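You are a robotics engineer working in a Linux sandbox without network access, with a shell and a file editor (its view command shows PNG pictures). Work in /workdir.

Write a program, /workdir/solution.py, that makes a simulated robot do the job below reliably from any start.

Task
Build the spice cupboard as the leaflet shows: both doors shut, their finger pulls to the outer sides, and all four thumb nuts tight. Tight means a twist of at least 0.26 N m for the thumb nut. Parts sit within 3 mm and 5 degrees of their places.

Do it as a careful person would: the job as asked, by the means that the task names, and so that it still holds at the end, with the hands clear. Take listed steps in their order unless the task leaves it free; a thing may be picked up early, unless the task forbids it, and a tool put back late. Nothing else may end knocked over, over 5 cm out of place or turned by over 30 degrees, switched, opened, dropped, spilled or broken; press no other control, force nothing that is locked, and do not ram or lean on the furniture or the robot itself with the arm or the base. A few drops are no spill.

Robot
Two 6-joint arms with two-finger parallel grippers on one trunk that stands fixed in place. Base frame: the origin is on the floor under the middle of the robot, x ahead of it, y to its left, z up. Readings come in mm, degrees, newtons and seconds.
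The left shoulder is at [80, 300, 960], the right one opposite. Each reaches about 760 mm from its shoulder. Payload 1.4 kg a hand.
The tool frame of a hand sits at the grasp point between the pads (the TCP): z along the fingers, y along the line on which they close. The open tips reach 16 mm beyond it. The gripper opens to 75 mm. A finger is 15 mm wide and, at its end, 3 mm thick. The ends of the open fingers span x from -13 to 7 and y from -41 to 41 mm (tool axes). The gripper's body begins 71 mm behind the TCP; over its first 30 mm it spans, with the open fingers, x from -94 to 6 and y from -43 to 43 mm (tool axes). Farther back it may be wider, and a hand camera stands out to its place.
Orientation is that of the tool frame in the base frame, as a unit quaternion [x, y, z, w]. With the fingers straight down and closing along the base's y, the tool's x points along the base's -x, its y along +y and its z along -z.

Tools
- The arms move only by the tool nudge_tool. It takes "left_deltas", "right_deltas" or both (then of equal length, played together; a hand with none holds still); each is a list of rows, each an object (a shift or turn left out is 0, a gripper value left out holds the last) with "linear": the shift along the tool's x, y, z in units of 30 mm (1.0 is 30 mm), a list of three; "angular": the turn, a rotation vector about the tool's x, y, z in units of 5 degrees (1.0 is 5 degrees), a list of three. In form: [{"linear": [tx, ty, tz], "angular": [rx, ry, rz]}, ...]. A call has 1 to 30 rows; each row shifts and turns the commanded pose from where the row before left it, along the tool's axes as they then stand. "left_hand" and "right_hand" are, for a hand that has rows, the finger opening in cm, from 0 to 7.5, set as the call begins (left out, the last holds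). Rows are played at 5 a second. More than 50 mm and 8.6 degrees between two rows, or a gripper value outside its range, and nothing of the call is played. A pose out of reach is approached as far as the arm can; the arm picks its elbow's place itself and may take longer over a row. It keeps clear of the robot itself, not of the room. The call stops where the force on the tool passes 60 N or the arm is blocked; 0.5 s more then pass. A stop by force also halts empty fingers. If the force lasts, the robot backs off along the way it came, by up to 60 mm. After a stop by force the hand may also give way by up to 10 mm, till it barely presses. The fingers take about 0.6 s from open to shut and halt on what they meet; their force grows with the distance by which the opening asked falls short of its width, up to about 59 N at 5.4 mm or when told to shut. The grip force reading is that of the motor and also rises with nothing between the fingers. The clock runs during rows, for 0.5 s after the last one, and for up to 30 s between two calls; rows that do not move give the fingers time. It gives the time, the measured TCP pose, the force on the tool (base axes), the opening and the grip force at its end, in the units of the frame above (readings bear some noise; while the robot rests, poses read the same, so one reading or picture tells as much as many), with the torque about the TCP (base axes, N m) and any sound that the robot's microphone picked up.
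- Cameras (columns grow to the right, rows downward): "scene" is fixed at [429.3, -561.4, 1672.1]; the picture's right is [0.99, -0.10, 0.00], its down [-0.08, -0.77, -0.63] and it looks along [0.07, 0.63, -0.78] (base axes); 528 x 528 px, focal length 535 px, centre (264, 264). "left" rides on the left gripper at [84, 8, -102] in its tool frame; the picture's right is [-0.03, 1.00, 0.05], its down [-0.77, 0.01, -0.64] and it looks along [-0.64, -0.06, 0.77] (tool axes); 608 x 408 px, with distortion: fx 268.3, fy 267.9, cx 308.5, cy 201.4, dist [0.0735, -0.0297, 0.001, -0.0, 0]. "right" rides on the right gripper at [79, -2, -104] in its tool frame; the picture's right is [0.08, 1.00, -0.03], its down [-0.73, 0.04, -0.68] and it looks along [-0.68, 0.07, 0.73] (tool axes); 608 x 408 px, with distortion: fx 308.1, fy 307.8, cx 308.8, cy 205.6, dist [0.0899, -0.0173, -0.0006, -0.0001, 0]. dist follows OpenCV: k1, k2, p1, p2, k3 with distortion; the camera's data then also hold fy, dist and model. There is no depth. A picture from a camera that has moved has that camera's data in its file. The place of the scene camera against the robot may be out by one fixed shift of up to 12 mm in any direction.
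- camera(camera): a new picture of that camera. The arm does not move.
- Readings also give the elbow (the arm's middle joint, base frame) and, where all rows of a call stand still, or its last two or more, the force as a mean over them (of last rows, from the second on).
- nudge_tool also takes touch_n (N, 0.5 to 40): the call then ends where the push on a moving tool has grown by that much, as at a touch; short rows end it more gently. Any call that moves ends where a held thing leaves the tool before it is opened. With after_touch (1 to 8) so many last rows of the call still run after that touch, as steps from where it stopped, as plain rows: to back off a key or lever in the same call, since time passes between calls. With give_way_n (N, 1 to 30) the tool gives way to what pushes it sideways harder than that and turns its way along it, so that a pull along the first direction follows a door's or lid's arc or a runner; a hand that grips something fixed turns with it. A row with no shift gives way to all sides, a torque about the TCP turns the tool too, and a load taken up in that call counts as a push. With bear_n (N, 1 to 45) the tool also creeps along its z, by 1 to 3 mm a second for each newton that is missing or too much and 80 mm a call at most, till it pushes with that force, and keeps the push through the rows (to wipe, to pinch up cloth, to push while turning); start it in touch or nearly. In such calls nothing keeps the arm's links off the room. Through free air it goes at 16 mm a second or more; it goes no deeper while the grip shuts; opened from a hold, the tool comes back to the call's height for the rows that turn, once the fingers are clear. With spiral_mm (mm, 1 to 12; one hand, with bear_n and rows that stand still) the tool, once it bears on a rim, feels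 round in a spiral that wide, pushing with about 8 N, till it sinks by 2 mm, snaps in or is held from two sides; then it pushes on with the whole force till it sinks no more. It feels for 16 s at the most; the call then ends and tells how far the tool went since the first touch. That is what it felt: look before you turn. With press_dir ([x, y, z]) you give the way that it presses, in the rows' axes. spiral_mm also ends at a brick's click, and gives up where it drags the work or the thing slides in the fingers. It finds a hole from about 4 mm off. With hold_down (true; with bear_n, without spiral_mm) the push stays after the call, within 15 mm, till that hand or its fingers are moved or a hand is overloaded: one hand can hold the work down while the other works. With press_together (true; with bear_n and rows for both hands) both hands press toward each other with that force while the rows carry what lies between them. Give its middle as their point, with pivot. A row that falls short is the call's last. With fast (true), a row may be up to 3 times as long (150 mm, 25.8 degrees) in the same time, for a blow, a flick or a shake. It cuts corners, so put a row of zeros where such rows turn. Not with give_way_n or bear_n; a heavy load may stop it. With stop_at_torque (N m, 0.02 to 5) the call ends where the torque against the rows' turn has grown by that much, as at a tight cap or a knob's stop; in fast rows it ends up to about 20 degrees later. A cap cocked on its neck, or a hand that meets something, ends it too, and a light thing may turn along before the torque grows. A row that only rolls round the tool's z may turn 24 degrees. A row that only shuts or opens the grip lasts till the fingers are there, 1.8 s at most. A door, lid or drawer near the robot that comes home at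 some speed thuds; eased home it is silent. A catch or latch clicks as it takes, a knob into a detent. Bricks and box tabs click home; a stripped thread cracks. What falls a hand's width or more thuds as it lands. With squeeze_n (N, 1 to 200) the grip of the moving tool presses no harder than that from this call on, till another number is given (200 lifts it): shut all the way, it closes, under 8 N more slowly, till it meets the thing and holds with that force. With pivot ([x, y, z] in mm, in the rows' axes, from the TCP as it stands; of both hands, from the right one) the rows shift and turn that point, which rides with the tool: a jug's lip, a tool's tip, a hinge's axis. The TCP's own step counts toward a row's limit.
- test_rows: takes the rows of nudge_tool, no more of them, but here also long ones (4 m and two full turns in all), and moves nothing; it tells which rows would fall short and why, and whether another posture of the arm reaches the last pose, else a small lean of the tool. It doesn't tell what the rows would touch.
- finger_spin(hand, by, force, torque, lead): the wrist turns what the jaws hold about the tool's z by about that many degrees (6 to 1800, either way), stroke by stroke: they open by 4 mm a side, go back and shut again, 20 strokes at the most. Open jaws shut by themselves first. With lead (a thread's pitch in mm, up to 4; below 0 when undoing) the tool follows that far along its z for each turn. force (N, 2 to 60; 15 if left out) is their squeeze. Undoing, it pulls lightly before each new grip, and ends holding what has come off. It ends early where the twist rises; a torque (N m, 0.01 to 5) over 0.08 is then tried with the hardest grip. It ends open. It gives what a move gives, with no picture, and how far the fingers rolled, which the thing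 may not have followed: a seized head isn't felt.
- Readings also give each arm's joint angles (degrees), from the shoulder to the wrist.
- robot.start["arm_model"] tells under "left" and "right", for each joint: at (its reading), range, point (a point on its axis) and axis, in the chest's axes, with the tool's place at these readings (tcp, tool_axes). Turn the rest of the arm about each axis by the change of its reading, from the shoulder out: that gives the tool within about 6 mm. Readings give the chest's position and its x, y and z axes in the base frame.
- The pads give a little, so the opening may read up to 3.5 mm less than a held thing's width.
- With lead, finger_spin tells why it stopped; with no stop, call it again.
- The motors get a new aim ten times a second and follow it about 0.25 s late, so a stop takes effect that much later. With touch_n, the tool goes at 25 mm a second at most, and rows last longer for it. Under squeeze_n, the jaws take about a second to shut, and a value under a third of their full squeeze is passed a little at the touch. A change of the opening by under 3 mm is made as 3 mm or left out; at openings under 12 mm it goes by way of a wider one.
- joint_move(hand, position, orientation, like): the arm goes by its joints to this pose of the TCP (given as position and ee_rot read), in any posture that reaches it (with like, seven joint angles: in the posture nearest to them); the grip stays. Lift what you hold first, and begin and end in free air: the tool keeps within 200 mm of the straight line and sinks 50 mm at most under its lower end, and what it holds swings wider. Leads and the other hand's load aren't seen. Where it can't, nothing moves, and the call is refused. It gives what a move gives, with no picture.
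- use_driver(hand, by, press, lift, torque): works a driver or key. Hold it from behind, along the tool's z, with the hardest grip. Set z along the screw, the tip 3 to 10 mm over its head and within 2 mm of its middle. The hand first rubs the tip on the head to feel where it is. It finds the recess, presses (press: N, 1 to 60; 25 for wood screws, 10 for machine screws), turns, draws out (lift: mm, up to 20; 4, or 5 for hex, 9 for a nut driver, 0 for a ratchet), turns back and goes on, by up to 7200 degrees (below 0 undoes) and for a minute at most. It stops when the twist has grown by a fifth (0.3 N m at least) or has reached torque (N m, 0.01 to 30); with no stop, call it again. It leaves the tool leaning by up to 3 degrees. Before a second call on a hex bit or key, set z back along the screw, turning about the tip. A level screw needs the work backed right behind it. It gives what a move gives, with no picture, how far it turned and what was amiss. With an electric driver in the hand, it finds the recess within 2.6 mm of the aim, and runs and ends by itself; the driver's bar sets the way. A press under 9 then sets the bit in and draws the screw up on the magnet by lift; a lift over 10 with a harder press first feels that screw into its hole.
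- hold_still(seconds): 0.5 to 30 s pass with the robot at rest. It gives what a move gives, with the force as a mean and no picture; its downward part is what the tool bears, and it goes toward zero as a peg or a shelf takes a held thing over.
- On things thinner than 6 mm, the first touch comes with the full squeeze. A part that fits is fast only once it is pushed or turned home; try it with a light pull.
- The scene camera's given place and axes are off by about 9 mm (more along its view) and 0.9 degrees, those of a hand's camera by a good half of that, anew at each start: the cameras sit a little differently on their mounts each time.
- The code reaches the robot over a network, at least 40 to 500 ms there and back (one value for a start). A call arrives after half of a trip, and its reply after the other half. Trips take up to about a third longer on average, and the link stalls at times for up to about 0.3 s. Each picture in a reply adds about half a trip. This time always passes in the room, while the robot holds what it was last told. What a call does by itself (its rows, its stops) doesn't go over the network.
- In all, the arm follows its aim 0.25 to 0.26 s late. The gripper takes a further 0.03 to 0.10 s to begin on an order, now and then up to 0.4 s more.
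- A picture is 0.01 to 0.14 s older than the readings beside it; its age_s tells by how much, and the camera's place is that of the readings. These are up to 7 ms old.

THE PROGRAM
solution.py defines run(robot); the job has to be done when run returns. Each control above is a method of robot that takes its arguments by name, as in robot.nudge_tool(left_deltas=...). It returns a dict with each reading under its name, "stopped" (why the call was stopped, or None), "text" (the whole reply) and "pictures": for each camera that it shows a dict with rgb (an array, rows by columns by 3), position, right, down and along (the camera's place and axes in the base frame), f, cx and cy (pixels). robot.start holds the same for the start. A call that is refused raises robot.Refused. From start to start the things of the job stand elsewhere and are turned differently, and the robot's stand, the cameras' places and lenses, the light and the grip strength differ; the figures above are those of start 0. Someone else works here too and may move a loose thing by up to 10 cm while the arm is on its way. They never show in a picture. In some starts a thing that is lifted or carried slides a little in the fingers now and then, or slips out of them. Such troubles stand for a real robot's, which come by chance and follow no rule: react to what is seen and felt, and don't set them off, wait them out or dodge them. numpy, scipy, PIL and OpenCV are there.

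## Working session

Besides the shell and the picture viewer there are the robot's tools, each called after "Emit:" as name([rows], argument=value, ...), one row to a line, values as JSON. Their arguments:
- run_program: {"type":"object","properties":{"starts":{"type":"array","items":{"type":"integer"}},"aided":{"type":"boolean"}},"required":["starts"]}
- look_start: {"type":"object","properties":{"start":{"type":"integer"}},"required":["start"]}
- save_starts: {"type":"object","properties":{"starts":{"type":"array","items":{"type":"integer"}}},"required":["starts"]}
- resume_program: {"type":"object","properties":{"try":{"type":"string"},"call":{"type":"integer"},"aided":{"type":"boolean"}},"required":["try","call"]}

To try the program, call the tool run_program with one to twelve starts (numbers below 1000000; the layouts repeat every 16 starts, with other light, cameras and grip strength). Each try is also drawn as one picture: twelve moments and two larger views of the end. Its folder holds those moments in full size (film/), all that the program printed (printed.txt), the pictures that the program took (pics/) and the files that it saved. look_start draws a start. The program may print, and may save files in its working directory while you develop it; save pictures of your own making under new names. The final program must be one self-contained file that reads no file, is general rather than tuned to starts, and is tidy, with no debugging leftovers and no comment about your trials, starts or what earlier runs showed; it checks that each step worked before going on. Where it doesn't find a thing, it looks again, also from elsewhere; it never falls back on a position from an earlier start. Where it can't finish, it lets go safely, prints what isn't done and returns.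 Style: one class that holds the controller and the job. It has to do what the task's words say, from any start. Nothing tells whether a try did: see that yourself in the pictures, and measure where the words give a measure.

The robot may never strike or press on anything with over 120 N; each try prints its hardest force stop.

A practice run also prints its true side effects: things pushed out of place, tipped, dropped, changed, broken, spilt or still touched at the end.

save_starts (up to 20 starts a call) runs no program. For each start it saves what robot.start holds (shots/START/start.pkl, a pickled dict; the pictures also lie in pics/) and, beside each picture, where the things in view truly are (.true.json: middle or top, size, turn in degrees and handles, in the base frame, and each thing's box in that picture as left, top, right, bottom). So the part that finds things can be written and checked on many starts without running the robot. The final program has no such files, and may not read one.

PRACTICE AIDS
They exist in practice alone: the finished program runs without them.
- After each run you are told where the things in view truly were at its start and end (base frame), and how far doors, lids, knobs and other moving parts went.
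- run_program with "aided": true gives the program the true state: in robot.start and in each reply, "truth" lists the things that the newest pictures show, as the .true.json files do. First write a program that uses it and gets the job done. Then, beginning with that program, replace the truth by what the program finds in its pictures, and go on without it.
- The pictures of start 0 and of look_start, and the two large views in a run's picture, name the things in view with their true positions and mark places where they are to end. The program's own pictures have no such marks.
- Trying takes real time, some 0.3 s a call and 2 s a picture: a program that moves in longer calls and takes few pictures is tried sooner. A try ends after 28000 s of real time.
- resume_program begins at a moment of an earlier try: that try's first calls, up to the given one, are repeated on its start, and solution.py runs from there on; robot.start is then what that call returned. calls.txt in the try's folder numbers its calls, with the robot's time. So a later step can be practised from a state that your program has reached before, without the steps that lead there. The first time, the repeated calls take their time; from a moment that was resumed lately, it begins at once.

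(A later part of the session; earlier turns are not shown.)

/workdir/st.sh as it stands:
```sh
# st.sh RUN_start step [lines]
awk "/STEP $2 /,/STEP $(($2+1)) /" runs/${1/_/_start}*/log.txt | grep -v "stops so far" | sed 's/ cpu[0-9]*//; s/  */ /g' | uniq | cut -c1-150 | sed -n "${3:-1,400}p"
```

```bash
cd /workdir && cat sv.py | head -40; python sv.py 024_117 686 688 693 695 700 702; cp v/a.png v/b.png; python sv.py 024_134 776 779 790 791 793 799
```

```text
"""sv.py RUN id[:x:y:w] ... : overlays of snapshots"""
import sys;sys.path.insert(0,'dev')
from hooks import *
ims=[];run=None;raw=False
for a in sys.argv[1:]:
    if a=='raw':raw=not raw;continue
    if '_' in a:run=a.replace('_','_start') if 'start' not in a else a;continue
    n,*crop=map(int,a.split(':'));c=load(glob.glob(f'runs/{run}*/s{n:04d}.pkl')[0]);v=c.views[-1]
    im=np.ascontiguousarray(draw(c,v,[] if raw else c.bodies+c.racks+(c.arms[v.camera].fingers if v.camera in SIDE else []),z=480/crop[2] if crop else 1,crop=crop,gamma=.8))
    cv2.putText(im,f'{run} {n} {v.camera}',(4,14),0,.45,(255,255,0));ims.append(im)
save(ims,nc=3 if len(ims)!=4 else 2)
```

View /workdir/v/b.png

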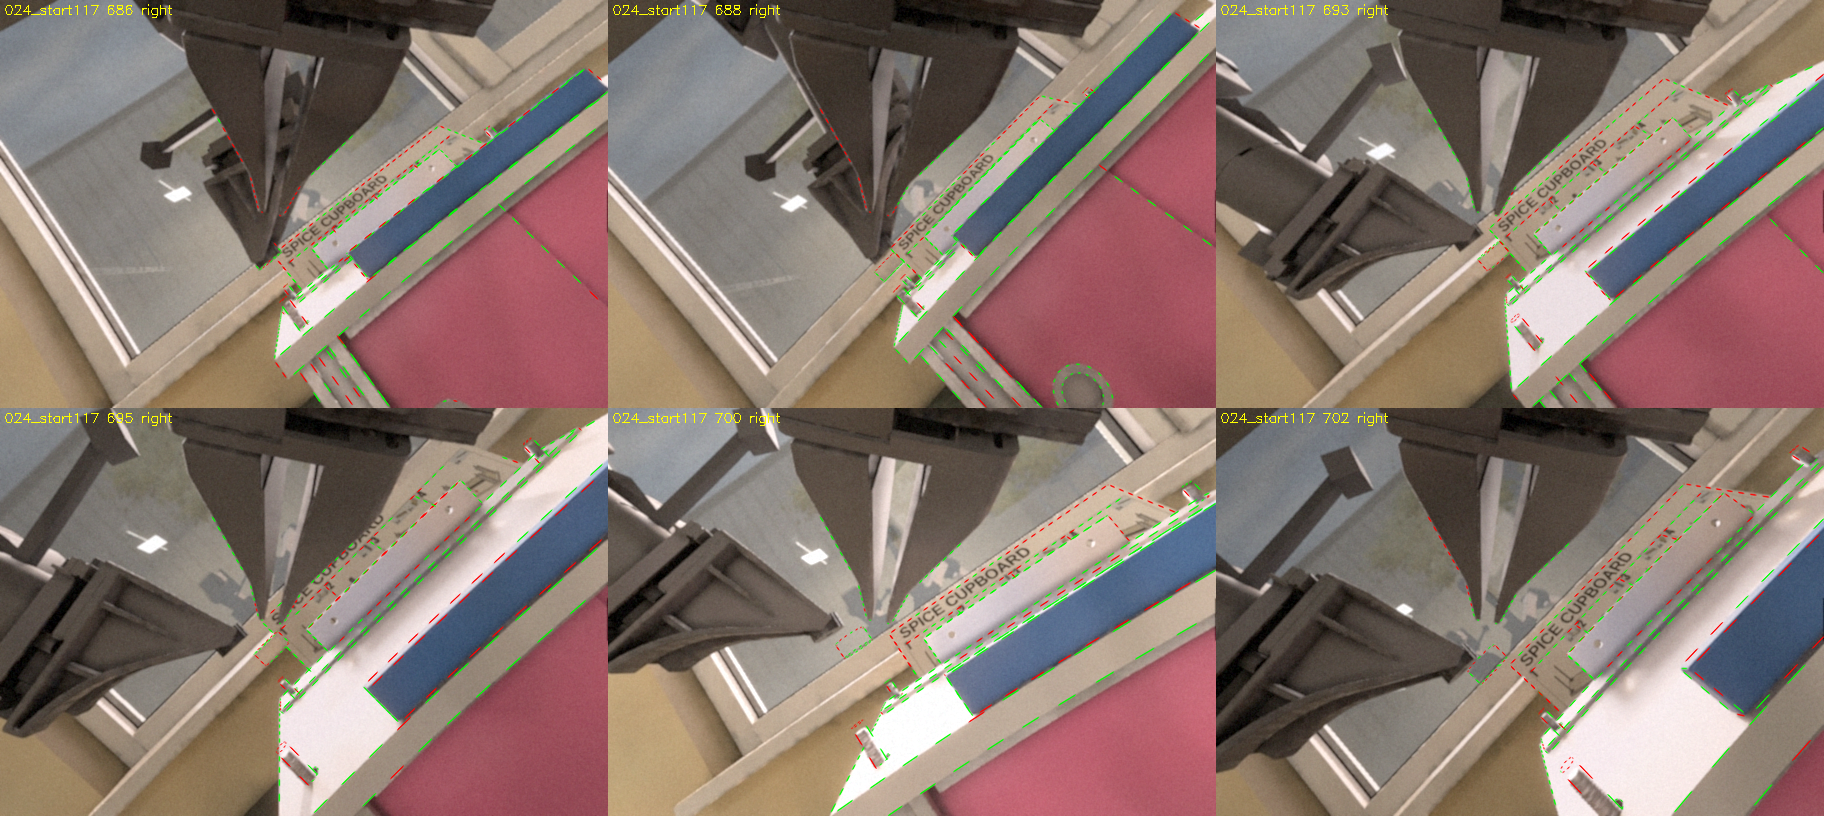

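View /workdir/v/a.png

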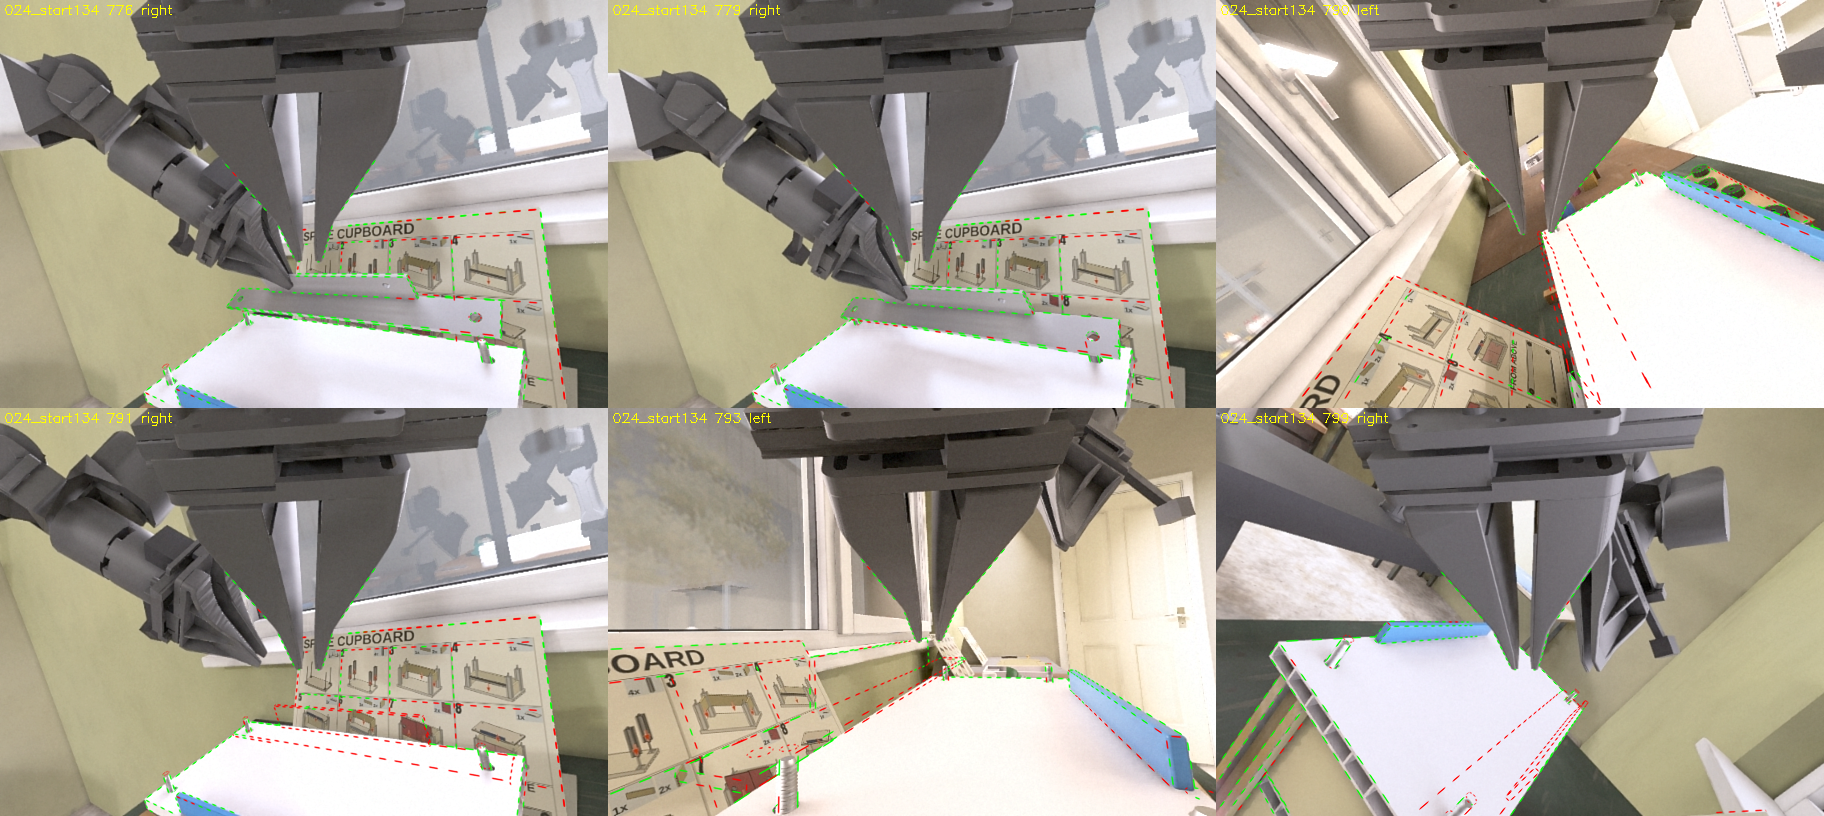

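```bash
cd /workdir && sed -n 1,75p src/00_head.py && cat src/07_holds.py
```

```text
"""Builds the spice cupboard with two soft arms.

All parts are tracked by matching the edges of their models to the pictures. One Kalman filter
holds their poses together with the errors of both arms and of all cameras. A planner picks hand and
grasp and, where needed, passes a part from hand to hand. While one hand fits a part, the camera of
the other one watches. Lengths are in mm, angles in rad.
"""
import itertools
from types import SimpleNamespace as Record

import cv2
import numpy as np
from scipy.linalg import svd
from scipy.optimize import least_squares
from scipy.spatial import ConvexHull
from scipy.spatial.transform import Rotation

DEG = np.pi / 180
UP = np.array([0.0, 0.0, 1.0])
SIDE = {"left": 1.0, "right": -1.0}
OTHER = {"left": "right", "right": "left"}


# ---------------------------------------------------------------- rigid motions

def turn(axis, angle):
    angle = np.asarray(angle, float)
    T = np.tile(np.eye(4), angle.shape + (1, 1))
    i, j = (axis + 1) % 3, (axis + 2) % 3
    T[..., i, i] = T[..., j, j] = np.cos(angle)
    T[..., j, i] = np.sin(angle)
    T[..., i, j] = -T[..., j, i]
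    return T


def shift(x, y, z):
    x, y, z = np.broadcast_arrays(x, y, z)
    T = np.tile(np.eye(4), x.shape + (1, 1))
    T[..., 0, 3], T[..., 1, 3], T[..., 2, 3] = x, y, z
    return T


def inverse(T):
    out = np.array(T)
    out[..., :3, :3] = np.swapaxes(T[..., :3, :3], -1, -2)
    out[..., :3, 3:] = -out[..., :3, :3] @ T[..., :3, 3:]
    return out


def carry(T, points):
    """The points (n, 3) moved by one or many poses."""
    return np.asarray(points) @ np.swapaxes(T[..., :3, :3], -1, -2) + T[..., None, :3, 3]


def motion(six):
    """A pose from a shift and a rotation vector."""
    T = shift(*six[:3])
    T[:3, :3] = cv2.Rodrigues(np.array(six[3:], float))[0]
    return T


def six_of(T):
    return np.r_[T[:3, 3], Rotation.from_matrix(T[:3, :3]).as_rotvec()]


def twists(T):
    """Columns: the world twists of small shifts along and turns about a frame's axes."""
    R = T[:3, :3]
    x, y, z = T[:3, 3]
    out = np.zeros((6, 6))
    out[:3, :3] = out[3:, 3:] = R
    out[:3, 3:] = np.array([[0, -z, y], [z, 0, -x], [-y, x, 0]]) @ R
    return out




# ---------------------------------------------------------------- how parts are held and where they go

def spread(limit, step):
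    return np.arange(-limit, limit + 1, step)


def hold(edge, depth, width, offsets=(0,), tilts=spread(60, 10), sides=(0, np.pi), past=0.0, lean=0, cost=0.0, fits=True):
    """Pinches along x over an edge that runs along y, at several offsets along it and tilts in its plane.

    Where the part lies loose, the fingers may lean across the edge; it turns as they shut.
    """
    pinch = np.array([[0, 1, 0, 0], [1, 0, 0, 0], [0, 0, -1, 8.5 - past], [0, 0, 0, 1.0]])
    return [dict(foot=edge @ shift(0, offset, -depth), depth=depth, width=width, lean=lean, fits=fits,
                 rest=shift(0, 0, 7.5 * (np.cos(tilt) + abs(np.sin(tilt)))) @ turn(2, side) @ turn(0, tilt) @ pinch,
                 cost=cost + (offset / 80) ** 2 + 0.5 * tilt ** 2)
            for side in sides for offset in offsets for tilt in np.multiply(tilts, DEG)]


def plank_holds(half, depths, offsets):
    over = [hold(shift(0, 0, PLANK), depth, 10, offsets, sides=(0,), cost=k) for k, depth in enumerate(depths)]
    return (sum(over, []) + hold(shift(0, half, 31) @ turn(0, -np.pi / 2), 20, 10, (0,), FEW_TILTS, fits=False, cost=half / 60)
            + hold(shift(5, 0, 31) @ SIDEWAYS, 8.5, PLANK, offsets[2:-2], spread(45, 15), cost=0.7))


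def board_holds(back, half):
    edges = both(lambda b: shift(0, half * b, 5) @ turn(2, b * np.pi / 2)) + [shift(back, y, 5) for y in (-60, 0, 60)]
    return sum((hold(edge @ SIDEWAYS, 28, BOARD, tilts=FEW_TILTS, lean=36, fits=False, cost=1.0) for edge in edges), [])


FEW_TILTS = spread(60, 20)
HOLDS = {
    "post": sum((hold(shift(0, 0, POST), depth, 24, (0,), np.r_[-90:-20:10, 30:100:10], (0,), past=8.5) for depth in (26, 50, 80)), [])
    + hold(shift(0, 0, POST), 100, 24, (0,), (-90, 90), (0,), fits=False, cost=1.0),
    "long plank": plank_holds(112.5, (24,), spread(90, 30))
    + hold(shift(5, 0, 31) @ SIDEWAYS, 19, PLANK, (-40, -27, 27, 40), (16, 19), cost=1.0),
    "short plank": plank_holds(42.5, (16, 10), spread(36, 12)),
    "track": hold(shift(0, 0, 12), 9.5, 16.6, spread(90, 30), sides=(0,), lean=12)
    + hold(shift(0, 0, 12), 9.5, 16.6, spread(90, 45), spread(20, 10), (0,), lean=24, fits=False, cost=0.5),
    "shelf": hold(shift(-35, 0, 26), 13, 5, spread(81, 27), lean=18) + board_holds(55, 125),
    "door": hold(shift(0, 0, DOOR), 22, 4, spread(45, 15))
    + sum(both(lambda b: hold(shift(0, 58.75 * b, 65) @ turn(0, -b * np.pi / 2), 22, 4, (-35, 35), FEW_TILTS, fits=False)), []),
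    "top": hold(shift(-64, 0, 26), 13, 5, spread(66, 22), lean=42) + board_holds(68, 138),
    "rail": hold(shift(12, 0, 28), 21, SHEET, spread(66, 22), lean=48)
    + hold(shift(12, 0, 28), 15, SHEET, spread(66, 33), FEW_TILTS, lean=48, cost=1.0)
    + hold(shift(-13.5, 0, 1.5) @ inverse(SIDEWAYS), 18, SHEET, spread(90, 45), FEW_TILTS, fits=False, cost=0.5),
    "nut": hold(shift(0, 0, NUT), 9.5, 25, tilts=spread(80, 10), sides=(0,))
    + hold(shift(12.5, 0, NUT / 2) @ SIDEWAYS, 10, NUT, tilts=spread(30, 30), fits=False, cost=1.0),
}
POST_TOP = POST - SEAT
# A nut starts this far over its seat and sinks 1 mm a turn. The twist to be read (N m) allows for the joints' friction.
THREAD, TIGHT, TIGHT_ENOUGH = 6.0, 0.55, 0.46


def fitting(entry, points, slide=0.0, lean=0, lean_cost=10.0):
    """The height at which a part engages, the points that do, how far it may slide home and how far lean."""
    return Record(entry=entry, points=np.array(points, float), slide=slide, lean=lean, lean_cost=lean_cost)


FITS = {
    "post": fitting(ROD_TOP, [(0, 0, 0)], 70),
    "long plank": fitting(POST_TOP, both(lambda b: (0, 112 * b, 0)), POST_TOP, 6, 25),
    "short plank": fitting(POST_TOP, both(lambda b: (0, 42 * b, 0)), POST_TOP, 6, 25),
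    "track": fitting(POST_TOP, both(lambda b: (0, 112 * b, 0)), 15, 30, 6),
    "shelf": fitting(POST_TOP, both(lambda b: (0, 120 * b, 0)), 0, 12, 25),
    "door": fitting(12, both(lambda b: (0, 58 * b, 0))),
    "top": fitting(ROD_TOP, corners(lambda a, b: (ROD_X * a, ROD_Y * b, 0)), 20, 6, 35),
    "rail": fitting(ROD_TOP, both(lambda b: (-1.5, ROD_Y * b, 0)), 10, 24, 16),
    "nut": fitting(ROD_TOP, [(0, 0, 0)]),
}


def walls(z):
    return [("long plank", shift(ROD_X, 0, z))] + both(lambda b: ("short plank", shift(0, -ROD_Y * b, z) @ turn(2, np.pi / 2)))


STEPS = (corners(lambda a, b: ("post", shift(ROD_X * a, ROD_Y * b, -SEAT)))
         + walls(0) + [("track", shift(-ROD_X, 0, 0)), ("shelf", shift(0, 0, PLANK))] + walls(PLANK + BOARD)
         + both(lambda b: ("door", shift(3.2 * b - ROD_X, -54 * b, SHEET) @ turn(2, np.pi * (b > 0))))
         + [("top", shift(0, 0, POST_TOP)), ("rail", shift(ROD_X + 1.5, 0, POST_TOP + BOARD))]
         + corners(lambda a, b: ("nut", shift(ROD_X * a, ROD_Y * b, POST_TOP + BOARD + SHEET * (a > 0) + THREAD))))
SLIP = (5, 0.5, 5, 0.5, 12, 0.5)
# How far a part may have moved unnoticed (mm and degrees), and how much better a picture must then fit.
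DOUBTS = {"held": [((0.8, 0.5, 0.8, 0.5, 1, 0.5), 1.5), ((4, 0.5, 4, 0.5, 4, 0.5), 4), ((9, 1.5, 9, 1.5, 8, 1.5), 7)],
          "placed": [((0.7, 0.7, 3, 1, 1, 4), 3), ((2, 2, 15, 3, 3, 8), 8)],
          "loose": [((4, 4, 2, 1, 1, 3), 3)], "racked": [((2, 4, 1, 0.2, 0.3, 1.5), 3)]}
SLID = {"held": (4, 0.5, 4, 0.5, 3, 0.5), "loose": (2, 5, 1, 0.5, 0.5, 1.5), "racked": (2, 5, 1, 0.2, 0.3, 1.5)}
PASS_COST = 2.0
HANDY = 545.0
DOOR_AJAR = 10.0
SEAT_LIMITS = np.array([2.8, 2.3, 2.0])
```

```bash
cd /workdir && cat src/40_plan.py; grep -n "RESTING\|DOUBTS\|SLID\|SLIP" src/05_shapes.py src/00_head.py | head
```

```text
    # ------------------------------------------------------------ planning

    @staticmethod
    def twins(part):
        """The turns that leave a part the same."""
        n = SYMMETRY.get(part.kind, 1)
        return turn(2, np.arange(n) * 2 * np.pi / n)

    def grasps(self, part):
        """All ways to hold a part, and which pairs of them let the left hand pass it to the right."""
        if part.kind not in self.holds:
            twins = self.twins(part)
            holds = HOLDS[part.kind] * len(twins)
            g = self.holds[part.kind] = Record(**{key: np.array([h[key] for h in holds]) for key in holds[0]})
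            g.foot = twins.repeat(len(holds) // len(twins), 0) @ self.sized(g.foot)
            g.tools, g.width, g.depth = g.foot @ g.rest, g.width * self.scale, g.depth * self.scale
            g.pairs = self.passable(part, "left", g.tools, g.width)
            g.pairs &= g.pairs.any(0)[:, None]
        return self.holds[part.kind]

    def strain(self, hand, tools, openings, obstacles, slack=0.0):
        """A cost for each row of tool poses that grows near joint limits and obstacles; infinite beyond."""
        q, room = self.reach(hand, tools)
        room = room.min(1) + slack * DEG
        gap = np.where(room > 0, 5.0, -1.0)
        for k, opening in itertools.product(range(tools.shape[1]), np.unique(openings)):
            rows = np.flatnonzero((gap > 0) & (openings == opening))
            gap[rows] = np.minimum(gap[rows], slack + self.clearance(hand, q[rows, k], opening, obstacles, most=5.0))
        return np.where(gap > 0, (1 - room / (12 * DEG)).clip(0) + 0.8 * (1 - gap / 5) + 0.5 * q[:, 0, 0] ** 4, np.inf)

    @staticmethod
    def leans(limit):
        return sorted(spread(limit, 6) * DEG, key=abs)

    def leaning(self, part, k, lean):
        """For grasps with leaning fingers: the tool's pose, its opening, and how much of the edge it gets."""
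        g, side = self.grasps(part), np.copysign(1, lean)
        near = 6 * max(0, 1 - abs(lean) / (45 * DEG))
        opening = g.width[k] * np.cos(lean) + g.depth[k] * abs(np.sin(lean)) + near + 6
        slanted = shift(side * g.width[k] / 2, 0, 0) @ turn(1, lean) @ shift(side * (near - opening / 2), 0, 0)
        return (self.where(part) @ g.foot[k] @ slanted @ g.rest[k], opening,
                g.depth[k] * np.cos(lean) - g.width[k] * abs(np.sin(lean)))

    def picks(self, hand, part, wanted):
        """For each wanted grasp: the cost of taking the part with it, and how far the fingers must lean."""
        g, obstacles = self.grasps(part), self.obstacles(part)
        if part.kind != "track":
            obstacles += [(planes + (0, 0, 0, 2), tips) for planes, tips in self.blocks(part)]
        cost, leans = np.full(len(wanted), np.inf), np.zeros(len(wanted))
        for lean in self.leans(g.lean.max()):
            rows = np.flatnonzero(wanted & (cost > 12 * lean ** 2) & (abs(lean) / DEG < g.lean + 1))
            tools, openings, bite = self.leaning(part, rows, lean)
            tools = shift(0, 0, min(2.0, 7 * abs(lean))) @ tools
            way = np.stack([tools, tools @ shift(0, 0, -20), tools @ shift(0, 0, -45), shift(0, 0, 26) @ tools], 1)
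            new = self.strain(hand, way, openings, obstacles) + 12 * lean ** 2 + 15 / bite - 15 / g.depth[rows]
            better = new < cost[rows]
            cost[rows[better]], leans[rows[better]] = new[better], lean
        return cost, leans

    def raised(self, part, place, height, lean=0.0):
        """The part's pose so far over its place, leaning about the edge that is then the lowest."""
        edge = self.sized(shift(part.shape.bounds[int(lean > 0), 0], 0, 0))
        centred = shift(-edge[0, 3] * (1 - np.cos(lean)) * (part.kind != "shelf"), 0, height)
        return self.where(self.base) @ self.sized(place) @ centred @ edge @ turn(1, lean) @ inverse(edge)

    def placings(self, hand, part, place, tools, widths, slack=0.0):
        """For each grasp: the cost of fitting the part with it, the lean, and the height of letting go."""
        fit = FITS[part.kind]
        entry = (fit.entry - place[2, 3]) * self.scale
        heights = np.r_[entry + 8, np.linspace(max(entry - 8, 0), 0, 1 + int(entry / 14), False), min(4, entry / 4), 0]
        cost, leans, ends = np.full(len(tools), np.inf), np.zeros(len(tools)), np.zeros(len(tools))
        obstacles = self.obstacles(part)
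        stations = shift(0, (0, -DOOR_AJAR)[:1 + (part.kind == "door")], 0)
        for lean in self.leans(fit.lean):
            rows, worst = np.flatnonzero(cost > abs(lean) * fit.lean_cost), np.zeros(len(cost))
            for height in heights[:2 if lean and "plank" in part.kind else None]:
                way = self.raised(part, place, height, lean) @ stations @ tools[rows, None]
                worst[rows] = np.maximum(worst[rows], self.strain(hand, way, widths[rows] + 7, obstacles, slack))
                rows = rows[worst[rows] < np.inf]
                if height < entry and height <= fit.slide * self.scale + 0.5:
                    may_topple = height > (4 if part.kind == "track" else entry - 16 * ("plank" in part.kind))
                    new = worst[rows] + abs(lean) * fit.lean_cost + height / 25 + (height / 70) ** 2 + 8 * may_topple
                    better = new < cost[rows]
                    cost[rows[better]], leans[rows[better]], ends[rows[better]] = new[better], lean, height
        return cost, leans, ends

    def prospects(self, part, place):
        """For each hand and grasp, the cost of getting the part to its place, passing it on where that helps."""
        g, onward = self.grasps(part), {}
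        for hand in SIDE:
            cost = np.full(len(g.cost), np.inf)
            cost[g.fits] = self.placings(hand, part, place, g.tools[g.fits], g.width[g.fits])[0]
            onward[hand] = g.cost + np.resize(cost.reshape(len(self.twins(part)), -1).min(0), len(cost))
        for hand, pairs in 3 * [("left", g.pairs), ("right", g.pairs.T)]:
            onward[hand] = np.minimum(onward[hand], np.where(pairs, onward[OTHER[hand]], np.inf).min(1) + PASS_COST + g.cost / 2)
        return onward

    def best_pick(self, parts, onward=None):
        """The cheapest way to take one of these parts, given what each grasp costs from then on."""
        options, onward = [], onward or dict.fromkeys(SIDE, self.grasps(parts[0]).cost)
        for hand, part in itertools.product(SIDE, parts):
            picking, leans = self.picks(hand, part, onward[hand] < np.inf)
            x, y, _ = self.middle(part)
            total = picking + onward[hand] + abs(y) / 1000 - x / 50 * (part.kind == "long plank")
            k = total.argmin()
            sure = total[k] < np.inf and self.leaning(part, k, leans[k])[2] > 5 and all(b.parent is not part for b in self.bodies)
            options.append(Record(cost=total[k], hand=hand, part=part, k=k, lean=leans[k], sure=sure))
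        return min(options, key=lambda option: option.cost + 10 * (not option.sure))

    def best_fit(self, hand, place):
        """How a hand best fits its load, held as it is."""
        part, twins = self.arms[hand].load, self.twins(self.arms[hand].load)
        cost, leans, ends = self.placings(hand, part, place, twins @ self.held(hand), np.full(len(twins), self.arms[hand].opening), 1.5)
        k = cost.argmin()
        return Record(part=part, place=place, cost=cost[k], twin=twins[k], lean=leans[k], end=ends[k])

    def held(self, hand):
        """The tool's pose as seen from its load."""
        return inverse(self.where(self.arms[hand].load)) @ self.where(hand)

    def meeting_poses(self, part, count):
        """Poses of a part in the free air between the arms."""
        x, y, z, yaw, axis, tilt = self.rng.uniform((300, -110, 960, -np.pi, -np.pi, 0), (470, 110, 1140, np.pi, np.pi, 1.5), (count, 6)).T
        return shift(x, y, z) @ turn(2, axis) @ turn(1, tilt) @ turn(2, yaw) @ self.sized(shift(*-part.shape.middle))

    def passable(self, part, giver, tools, widths):
        """For each of the giver's grasps, those with which the other hand can take the part over."""
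        g, poses = self.holds[part.kind], self.meeting_poses(part, 1500)
        able = [np.array([joint_room(backward(hand, poses @ tool)) > 10 * DEG for tool in choice], np.float32)
                for hand, choice in ((giver, tools), (OTHER[giver], g.tools))]
        good = able[0] @ able[1].T > 3
        for width in np.unique(g.width):
            balls = self.hand_beads(OTHER[giver], width + 12)
            good &= (g.width != width) | (self.gap(balls, g.tools, self.blocks(part, np.eye(4)), 1.0) > 0)
            for row, tool, own in zip(good, tools, widths):
                k = np.flatnonzero(row & (g.width == width))
                row[k] = self.gap(balls, inverse(tool) @ g.tools[k], self.hand_blocks(giver, np.eye(4), own + 10), 6.0) > 5
        return good

    def meeting(self, giver, k):
        """The giver's joint angles for passing its load into this grasp, or None."""
        taker, part = OTHER[giver], self.arms[giver].load
        g, poses, obstacles = self.grasps(part), self.meeting_poses(part, 12000), self.obstacles()
        backs = shift(0, 0, (0, -25, -60))
        giving, room = self.reach(giver, poses[:, None] @ self.held(giver) @ backs)
        taking, other_room = self.reach(taker, poses[:, None] @ g.tools[k] @ backs)
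        room = np.minimum(room, other_room).min(1)
        cost = effort(giving[:, 0], self.joints(giver)) / 1500 - room.clip(None, 16 * DEG) / (8 * DEG) - poses[:, 2, 2]
        opening = self.arms[giver].opening + 10
        for i in sorted(np.flatnonzero(room > 2 * DEG), key=cost.item)[:60]:
            if (self.clearance(giver, giving[i], opening, obstacles, part).min() > 15
                    and self.clearance(taker, taking[i], g.width[k] + 12, obstacles).min() > 15
                    and self.clearance(taker, taking[i], g.width[k] + 12, self.arm_blocks(giver, giving[i, 0], opening)).min() > 3):
                return giving[i, 0]
        return None
src/05_shapes.py:219:RESTING = {"flat": ([np.eye(4)], (2, 4, 0.7, 0.3, 0.3, 1.5)), "top": (shift(0, 0, (18, 6)), (5, 5, 6, 3, 3, 3)),
```

```bash
cd /workdir && sed -n 205,228p src/05_shapes.py; sed -n 60,208p src/10_state.py
```

```text
HAND_BEADS = np.concatenate([beads(b, r, s) for b, r, s in zip(HAND_BOXES + [box((-95, 8), 6, (-69, -57))],
                                                                (6, 16, 10, 6), (16, 30, 16, 12))]) + (0, 0, 0, 3)
ARM_BEADS = [(j, beads(b, 20, 45) + (0, 0, 0, 6)) for j, b in ARM_BOXES[1:]]
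TRUNK = ([box((-200, 170), 435, (840, 897)), box((-200, 100), 150, (0, 860)), box(55, 55, (860, 1400))]
         + both(lambda b: box((10, 115), (250 * b, 350 * b), (890, 1000))))
BENCH_GUESS = 730.0
DIRECTIONS = 12
SLABS, GRAZING = ("door", "long plank", "short plank"), 5 * DEG
CELL = 2.5
FOUND = 0.58
AJAR = 6.0
WHOLE_BENCH = box((-300, 340), 620, 0)
SIDEWAYS = turn(1, np.pi / 2)
# How loose things rest on the bench, the usual way first, and how exact a first guess is (mm and degrees).
RESTING = {"flat": ([np.eye(4)], (2, 4, 0.7, 0.3, 0.3, 1.5)), "top": (shift(0, 0, (18, 6)), (5, 5, 6, 3, 3, 3)),
           "nut": (shift(0, 0, (RACK_TOP, 0)), (1.5, 1.5, 0.7, 0.3, 0.3, 0)),
           **{kind: ([shift(0, 0, SHAPES[kind].bounds[1, 0]) @ SIDEWAYS], (1.5, 3, 3, 2, 0.5, 0.5))
              for kind in ("post", "long plank", "short plank")}}
SURVEY_SPOTS = {"left": [(0, 0), (0, 0), (0, 60), (-150, 60), (-130, 330), (-50, 450), (110, 430), (110, 270)],
                "right": [(0, 0), (0, 0), (0, -60), (-150, -30), (-110, -300), (60, -370), (60, -250)]}
SEARCH_SPOTS = [(-170, 0), (60, 330), (-130, -330), (-150, 330), (110, -350), (230, 330), (0, 0)]
LIES = {"track": 1, "rail": 1, "plank rack": 1, "long rack": 1, "top": -1, "nut": -1, "post rack": -1}
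RACK_PLAY = {"post": (0.7, 0.7, 0.4, 0.5, 0.5, 2), "door": (0.7, 3, 0.4, 0.2, 2, 1),
             "short plank": (0.7, 4, 0.4, 0.2, 0.7, 0.7), "long plank": (0.7, 4, 0.4, 0.2, 0.7, 0.7)}
        return 1 + body.shape.scaled * self.x[self.size]

    def new_body(self, kind, pose, spreads, parent="bench"):
        body = Record(number=len(self.x), kind=kind, placed=False, slot=None, shape=SHAPES[kind], index=self.unknowns(np.zeros(6)))
        self.attach(body, parent, pose, spreads)
        return body

    def attach(self, body, parent, pose, spreads):
        """Gives a body a new pose on the bench, the base or a hand; spreads in mm and degrees."""
        body.parent, body.pose = parent, pose
        self.loosen(body.index, np.r_[spreads[:3], np.multiply(spreads[3:], DEG)], keep=0.0)

    def leave_on(self, body, parent):
        self.attach(body, parent, inverse(self.where(parent)) @ self.where(body), np.full(6, 2.0))

    def in_hand(self, body):
        return any(arm.load is body for arm in self.arms.values())

    def state(self, part):
        return "held" if self.in_hand(part) else "placed" if part.placed else "racked" if part.parent in self.racks else "loose"

    def doubt(self, body, spreads):
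        """Adds doubt to a body's pose; to a held body's along the axes of the tool."""
        M = twists(inverse(body.pose) if self.in_hand(body) else np.eye(4)) * np.r_[spreads[:3], np.multiply(spreads[3:], DEG)]
        self.P[np.ix_(body.index, body.index)] += M @ M.T

    def redraw(self, body, twin):
        """Describes a symmetric body in axes that are turned by one of its symmetries."""
        M, index = twists(twin), body.index
        body.pose, self.x[index] = body.pose @ inverse(twin), M @ self.x[index]
        self.P[index] = M @ self.P[index]
        self.P[:, index] = self.P[:, index] @ M.T

    @staticmethod
    def sharpened(hand, q, tool, turn_weight):
        """Rounded joint angles, made finer by a reading of the tool's pose."""
        frames, weight = links(hand, q), np.repeat([turn_weight / 140, turn_weight], 3)
        J = weight[:, None] * joint_twists(inverse(frames[-1]) @ frames)
        return q + J.T @ np.linalg.solve(J @ J.T + np.eye(6), weight * six_of(inverse(frames[-1]) @ tool))

    def read(self, reply, shaken=None):
        """Takes in a reply's readings."""
        self.reply = reply
        for hand, arm in self.arms.items():
            j, side = reply[hand + "_joint angles"], SIDE[hand]
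            q = np.array([-side * j[0], j[1], j[3], j[4], side * (j[5] - 90), side * j[6]]) * DEG
            tool = shift(*reply[hand + "_position"])
            tool[:3, :3] = Rotation.from_quat(reply[hand + "_ee_rot"]).as_matrix()
            q = self.sharpened(hand, q, tool, 0.7)
            if arm.q is not None and (hand == shaken or np.abs(q - arm.q).max() > 0.12 * DEG):
                moved = np.abs(q - arm.q) / DEG + 2 * (hand == shaken)
                arm.drift = np.clip(arm.drift + (q - arm.q) / (0.4 * DEG), -1, 1) * (hand != shaken)
                keep = np.exp(-moved / 10 - moved.max() / 40)
                stretch = max(1, 10 - (q[2] + min(0, self.joint_error(hand, q)[2])) / (4 * DEG))
                self.loosen(arm.wobble, WOBBLE * stretch * np.sqrt(1 - keep ** 2), keep)
            self.set_posture(hand, q, reply[hand + "_opening"], arm.drift)

    def set_posture(self, hand, q, opening, drift):
        arm = self.arms[hand]
        arm.q, arm.opening, arm.drift = q, opening, drift
        for finger, side in zip(arm.fingers, SIDE.values()):
            finger.pose = shift(0, side * opening / 2, 0)

    def postures(self):
        return {hand: (arm.q, arm.opening, arm.drift) for hand, arm in self.arms.items()}

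    def error_terms(self, hand, q, drift=0.0):
        """How each of an arm's unknowns moves its joints from their readings."""
        frames = shift(*-shoulder(hand)) @ links(hand, q)
        J = joint_twists(frames)
        weight = frames[-1] @ [-CRANK, 0, -105, 1]
        lever = J[..., 4, :] * weight[..., :1] - J[..., 3, :] * weight[..., 1:2] - J[..., 2, :]
        weighted = np.swapaxes(J, -1, -2) * np.repeat([1e-6, 0.1], 3)
        trim = np.linalg.solve(weighted @ J + 1e-6 * np.eye(6), weighted)
        needed = np.abs(trim @ self.x[self.arms[hand].errors[24:]]).max(-1)
        factors = (1.0, 1.0, lever / [1, 500, 400, 150, 100, 50], np.clip(lever / 5 - drift, -1, 1))
        return np.concatenate([np.broadcast_to(f, q.shape)[..., None] * np.eye(6) for f in factors]
                              + [trim / np.maximum(1, needed / TRIM_LIMIT)[..., None, None]], -1)

    def joint_error(self, hand, q, drift=0.0):
        return self.error_terms(hand, q, drift) @ self.x[self.arms[hand].errors]

    def as_read(self, hand, q):
        """The readings that go with these true joint angles."""
        read = np.array(q)
        for share in (1, 1, 1, 0.7, 0.7, 0.7, 0.7):
            read = read + share * (q - self.joint_error(hand, read) - read)
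        return read

    def joints(self, hand):
        """The true joint angles."""
        arm = self.arms[hand]
        return arm.q + self.joint_error(hand, arm.q, arm.drift)

    def trust(self, hand, tool):
        """An arm reads about true with its fingers down, straight ahead of its shoulder."""
        T, J = self.hand_frame(hand, backward(hand, tool))
        gain, self.P = self.narrowed(twists(shift(*-T[:3, 3]))[:3] @ J, np.full(3, 1.8 ** -2))
        self.x = self.x + gain(tool[:3, 3] + UP - T[:3, 3])

    def frame(self, what):
        """The true pose of the bench, a hand or a body, and its twist for each unknown."""
        if not isinstance(what, str):
            T, J = self.frame(what.parent)
            T = T @ what.pose @ motion(self.x[what.index])
            J[:, what.index] = twists(T)
            return T, J
        if what == "bench":
            J = np.zeros((6, len(self.x)))
            J[2, self.level] = 1
            return shift(0, 0, self.bench), J
        return self.hand_frame(what, self.arms[what].q)

    def hand_frame(self, hand, q):
        arm, J = self.arms[hand], np.zeros((6, len(self.x)))
        terms = self.error_terms(hand, q, arm.drift)
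        frames = links(hand, q + terms @ self.x[arm.errors])
        J[:, arm.errors] = joint_twists(frames) @ terms
        return frames[-1], J

    def where(self, what):
        return self.frame(what)[0]

    def sized(self, T):
        """A pose between drawn parts at their true size."""
        T = np.array(T)
        T[..., :3, 3] *= self.scale
        return T

    def middle(self, body):
        return carry(self.where(body), [body.shape.middle * self.size_of(body)])[0]

    def solids(self, body):
        return body.shape.solids * (1, 1, 1, self.size_of(body)) @ inverse(self.where(body))

    def lens_pose(self, hand):
        return self.arms[hand].camera @ motion(self.x[self.arms[hand].mount])

    def hand_blocks(self, hand, tool, opening):
        """The gripper as convex blocks, each a pair of planes and corners; first what its own camera sees."""
        fingers = [tool @ np.diag([1, side, 1, 1]) @ shift(0, opening / 2, 0) for side in (1, -1)]
        return ([(FINGER_PLANES @ inverse(T), carry(T, FINGER)) for T in fingers]
                + [block(b, tool) for b in [box((-95, 8), opening / 2 + 28, (-70, -55))] + HAND_BOXES]
                + [block(CAMERA_BOX, tool @ self.lens_pose(hand))])

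    def arm_blocks(self, hand, q, opening):
        frames = links(hand, q)
        return self.hand_blocks(hand, frames[6], opening) + [block(b, frames[j]) for j, b in ARM_BOXES]
```

```bash
cd /workdir && sh st.sh 024_126 4 1,32 | cut -c1-170; sh st.sh 024_126 9 | grep -v "look [a-z]* [0-9]" | cut -c1-150 | head -50; python sv.py raw 024_126 195 199 raw 528 709
```

```text
[182 469s] STEP 4 long plank
[182 469s] PLAN long plank left -6.5648402453223955 60 0.0
[184 477s] look left long plank 1.00/216 0.81/5760 0.92/640
[186 485s] settle [ 9.3 -13.4 44.6] [ 0.1 1.9 -3.5] -> 0.79
[187 485s] look left long plank 0.97/216 0.81/5596 0.97/670
[188 489s] settle [ 5.8 -10. 29.1] -> 1.29
[189 489s] look left long plank 1.00/216 0.83/5066 0.94/686
[190 493s] settle [0.2 1.4 0.6] -> 0.72
[191 494s] gripped 9.2 9.785688113120704 [-0.33 0. -0.2 -0. -0. -0. ]
[192 496s] WAY left 0.6851190452000764 0.0 0.0 3.92010260822972
 ! 193 stopped in row 5 (left hand): the held thing left the tool; the commanded pose is now the measured one ['stopped in row 5 (left hand): the held
[193 499s] TROUBLE the long plank has slipped out of the fingers
[196 505s] look left 0.99/208 0.69/6357
[198 507s] look left 1.00/208 0.69/7777
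[200 510s] look left 1.00/208 0.68/5749
[200 510s] WIDER 0.55 0.71
[202 513s] look left 0.99/208 0.71/6075
[204 514s] look left 1.00/208 0.68/5557
[206 519s] WIDER 0.55 0.56
[206 519s] look left 0.96/208 0.55/4150
[206 519s] locate long plank 0.65/0.82 [457. 548. 12.]
[206 519s] locate long plank 0.49/0.41 [680. 668. 5.]
[206 519s] PLAN long plank left -5.835171495944908 60 0.0
[208 524s] look left long plank 0.95/216 0.74/4149 0.87/670
[209 529s] settle [ 6.8 -11.9 33.2] -> 0.96
[210 529s] look left long plank 0.97/216 0.85/3808 0.72/627
[211 533s] settle [ 6.6 -9.8 30.8] -> 0.48
[212 533s] look left long plank 0.99/216 0.84/3511 1.00/693
[212 533s] settle -> 0.34
[213 536s] gripped 9.2 9.785688113120704 [ 0.22 0. 0.33 -0. -0. -0. ]
[214 537s] WAY left 0.6927638354809295 0.0 0.0 3.9251918936547887
[216 544s] look left 0.84/4071
[526 1241s] STEP 9 long plank
[526 1241s] PLAN long plank left -3.1700202455954214 279 0.0
[528 1246s] WIDER 0.50 0.71
[528 1246s] look left long plank 0.99/250 0.71/1755 0.10/681X
[528 1246s] TROUBLE the long plank is not seen where it should be
[531 1255s] WIDER 0.64 0.71
[535 1261s] locate long plank 0.42/0.34 [673. 692. 4.]
[535 1261s] locate long plank 0.41/0.31 [492. 699. 3.]
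[541 1270s] locate long plank 0.45/0.36 [120. 8. 5.]
[541 1270s] locate long plank 0.40/0.31 [363. 213. 7.]
[545 1279s] WIDER 0.37 0.48
[547 1281s] locate long plank 0.58/0.50 [636. 409. 8.]
[547 1281s] locate long plank 0.43/0.41 [680. 701. 1.]
[554 1292s] locate long plank 0.42/0.44 [ 317. -189. 2.]
[554 1292s] locate long plank 0.41/0.38 [ 337. -266. 2.]
[561 1303s] locate long plank 0.55/0.45 [160. 420. 1.]
[561 1303s] locate long plank 0.44/0.38 [169. 387. 3.]
[568 1317s] locate long plank 0.56/0.45 [825. -46. 5.]
[568 1317s] locate long plank 0.49/0.42 [827. 93. 5.]
[571 1325s] WIDER 0.32 0.61
[573 1327s] WIDER 0.36 0.61
[575 1333s] WIDER 0.38 0.93
[575 1333s] locate long plank 0.44/0.45 [687. 651. 4.]
[575 1333s] locate long plank 0.44/0.36 [744. 704. 8.]
[581 1343s] locate long plank 0.81/0.78 [406. 286. 3.]
[581 1343s] locate long plank 0.70/0.62 [370. 182. 4.]
[581 1343s] PLAN long plank left inf 0 0.0
[581 1343s] TROUBLE the long plank is out of reach
[587 1350s] locate long plank 0.66/0.63 [411. 266. 4.]
[587 1350s] locate long plank 0.41/0.40 [355. 239. 3.]
[587 1350s] PLAN long plank left inf 0 0.0
[587 1350s] TROUBLE the long plank is out of reach
[593 1358s] locate long plank 0.35/0.31 [357. 233. 7.]
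[593 1358s] locate long plank 0.35/0.28 [337. 292. 5.]
[599 1365s] locate long plank 0.52/0.42 [355. 236. 4.]
[599 1365s] locate long plank 0.47/0.41 [349. 260. 4.]
[603 1372s] WIDER 0.53 0.55
[605 1374s] locate long plank 0.60/0.52 [636. 408. 5.]
[605 1374s] locate long plank 0.48/0.47 [674. 695. 4.]
[612 1384s] locate long plank 0.68/0.64 [516. 111. 4.]
[612 1384s] locate long plank 0.51/0.55 [ 542. -308. 4.]
[612 1384s] PLAN long plank left inf 0 0.0
[612 1384s] TROUBLE the long plank is out of reach
[619 1398s] locate long plank 0.52/0.48 [646. -50. 4.]
[619 1398s] locate long plank 0.48/0.41 [717. -31. 5.]
[625 1405s] locate long plank 0.51/0.40 [348. 263. 4.]
[625 1405s] locate long plank 0.49/0.43 [354. 241. 4.]
[631 1415s] WIDER 0.57 0.68
[631 1415s] locate long plank 0.47/0.43 [673. 695. 4.]
[631 1415s] locate long plank 0.45/0.40 [679. 672. 4.]Traceback (most recent call last):
  File "/workdir/sv.py", line 8, in <module>
    n,*crop=map(int,a.split(':'));c=load(glob.glob(f'runs/{run}*/s{n:04d}.pkl')[0]);v=c.views[-1]
                                         ~~~~~~~~~~~~~~~~~~~~~~~~~~~~~~~~~~~~~~^^^
IndexError: list index out of range
```

View /workdir/v/a.png

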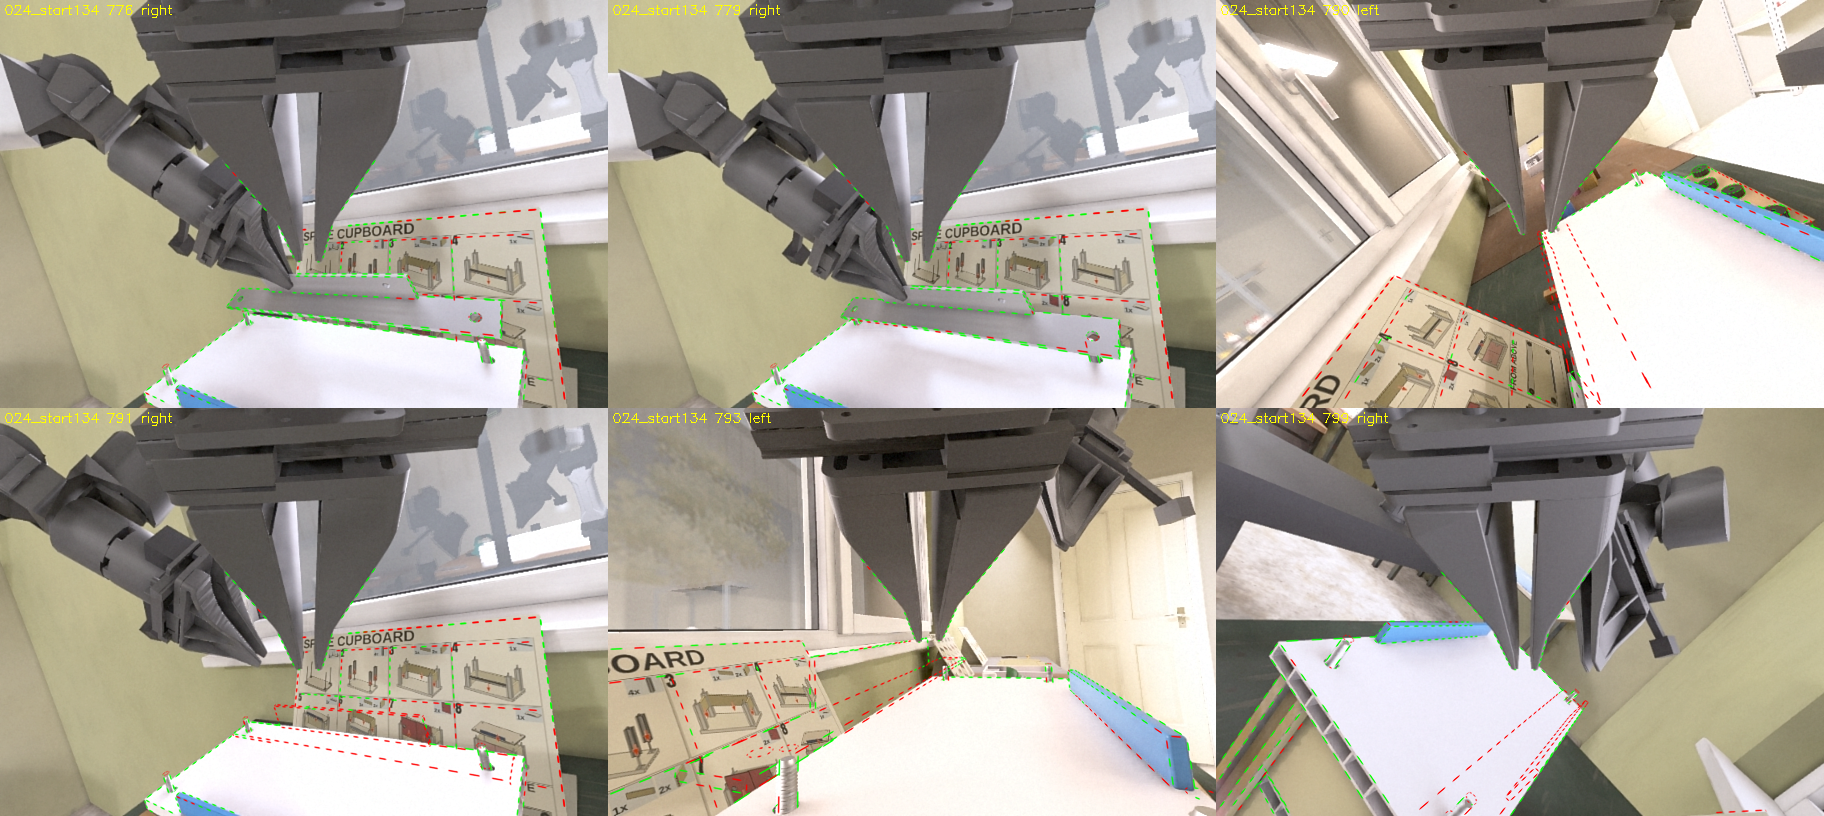

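```bash
cd /workdir && python sv.py raw 024_126 196 200 531 raw 206 528 581
```

```text
(no output)
```

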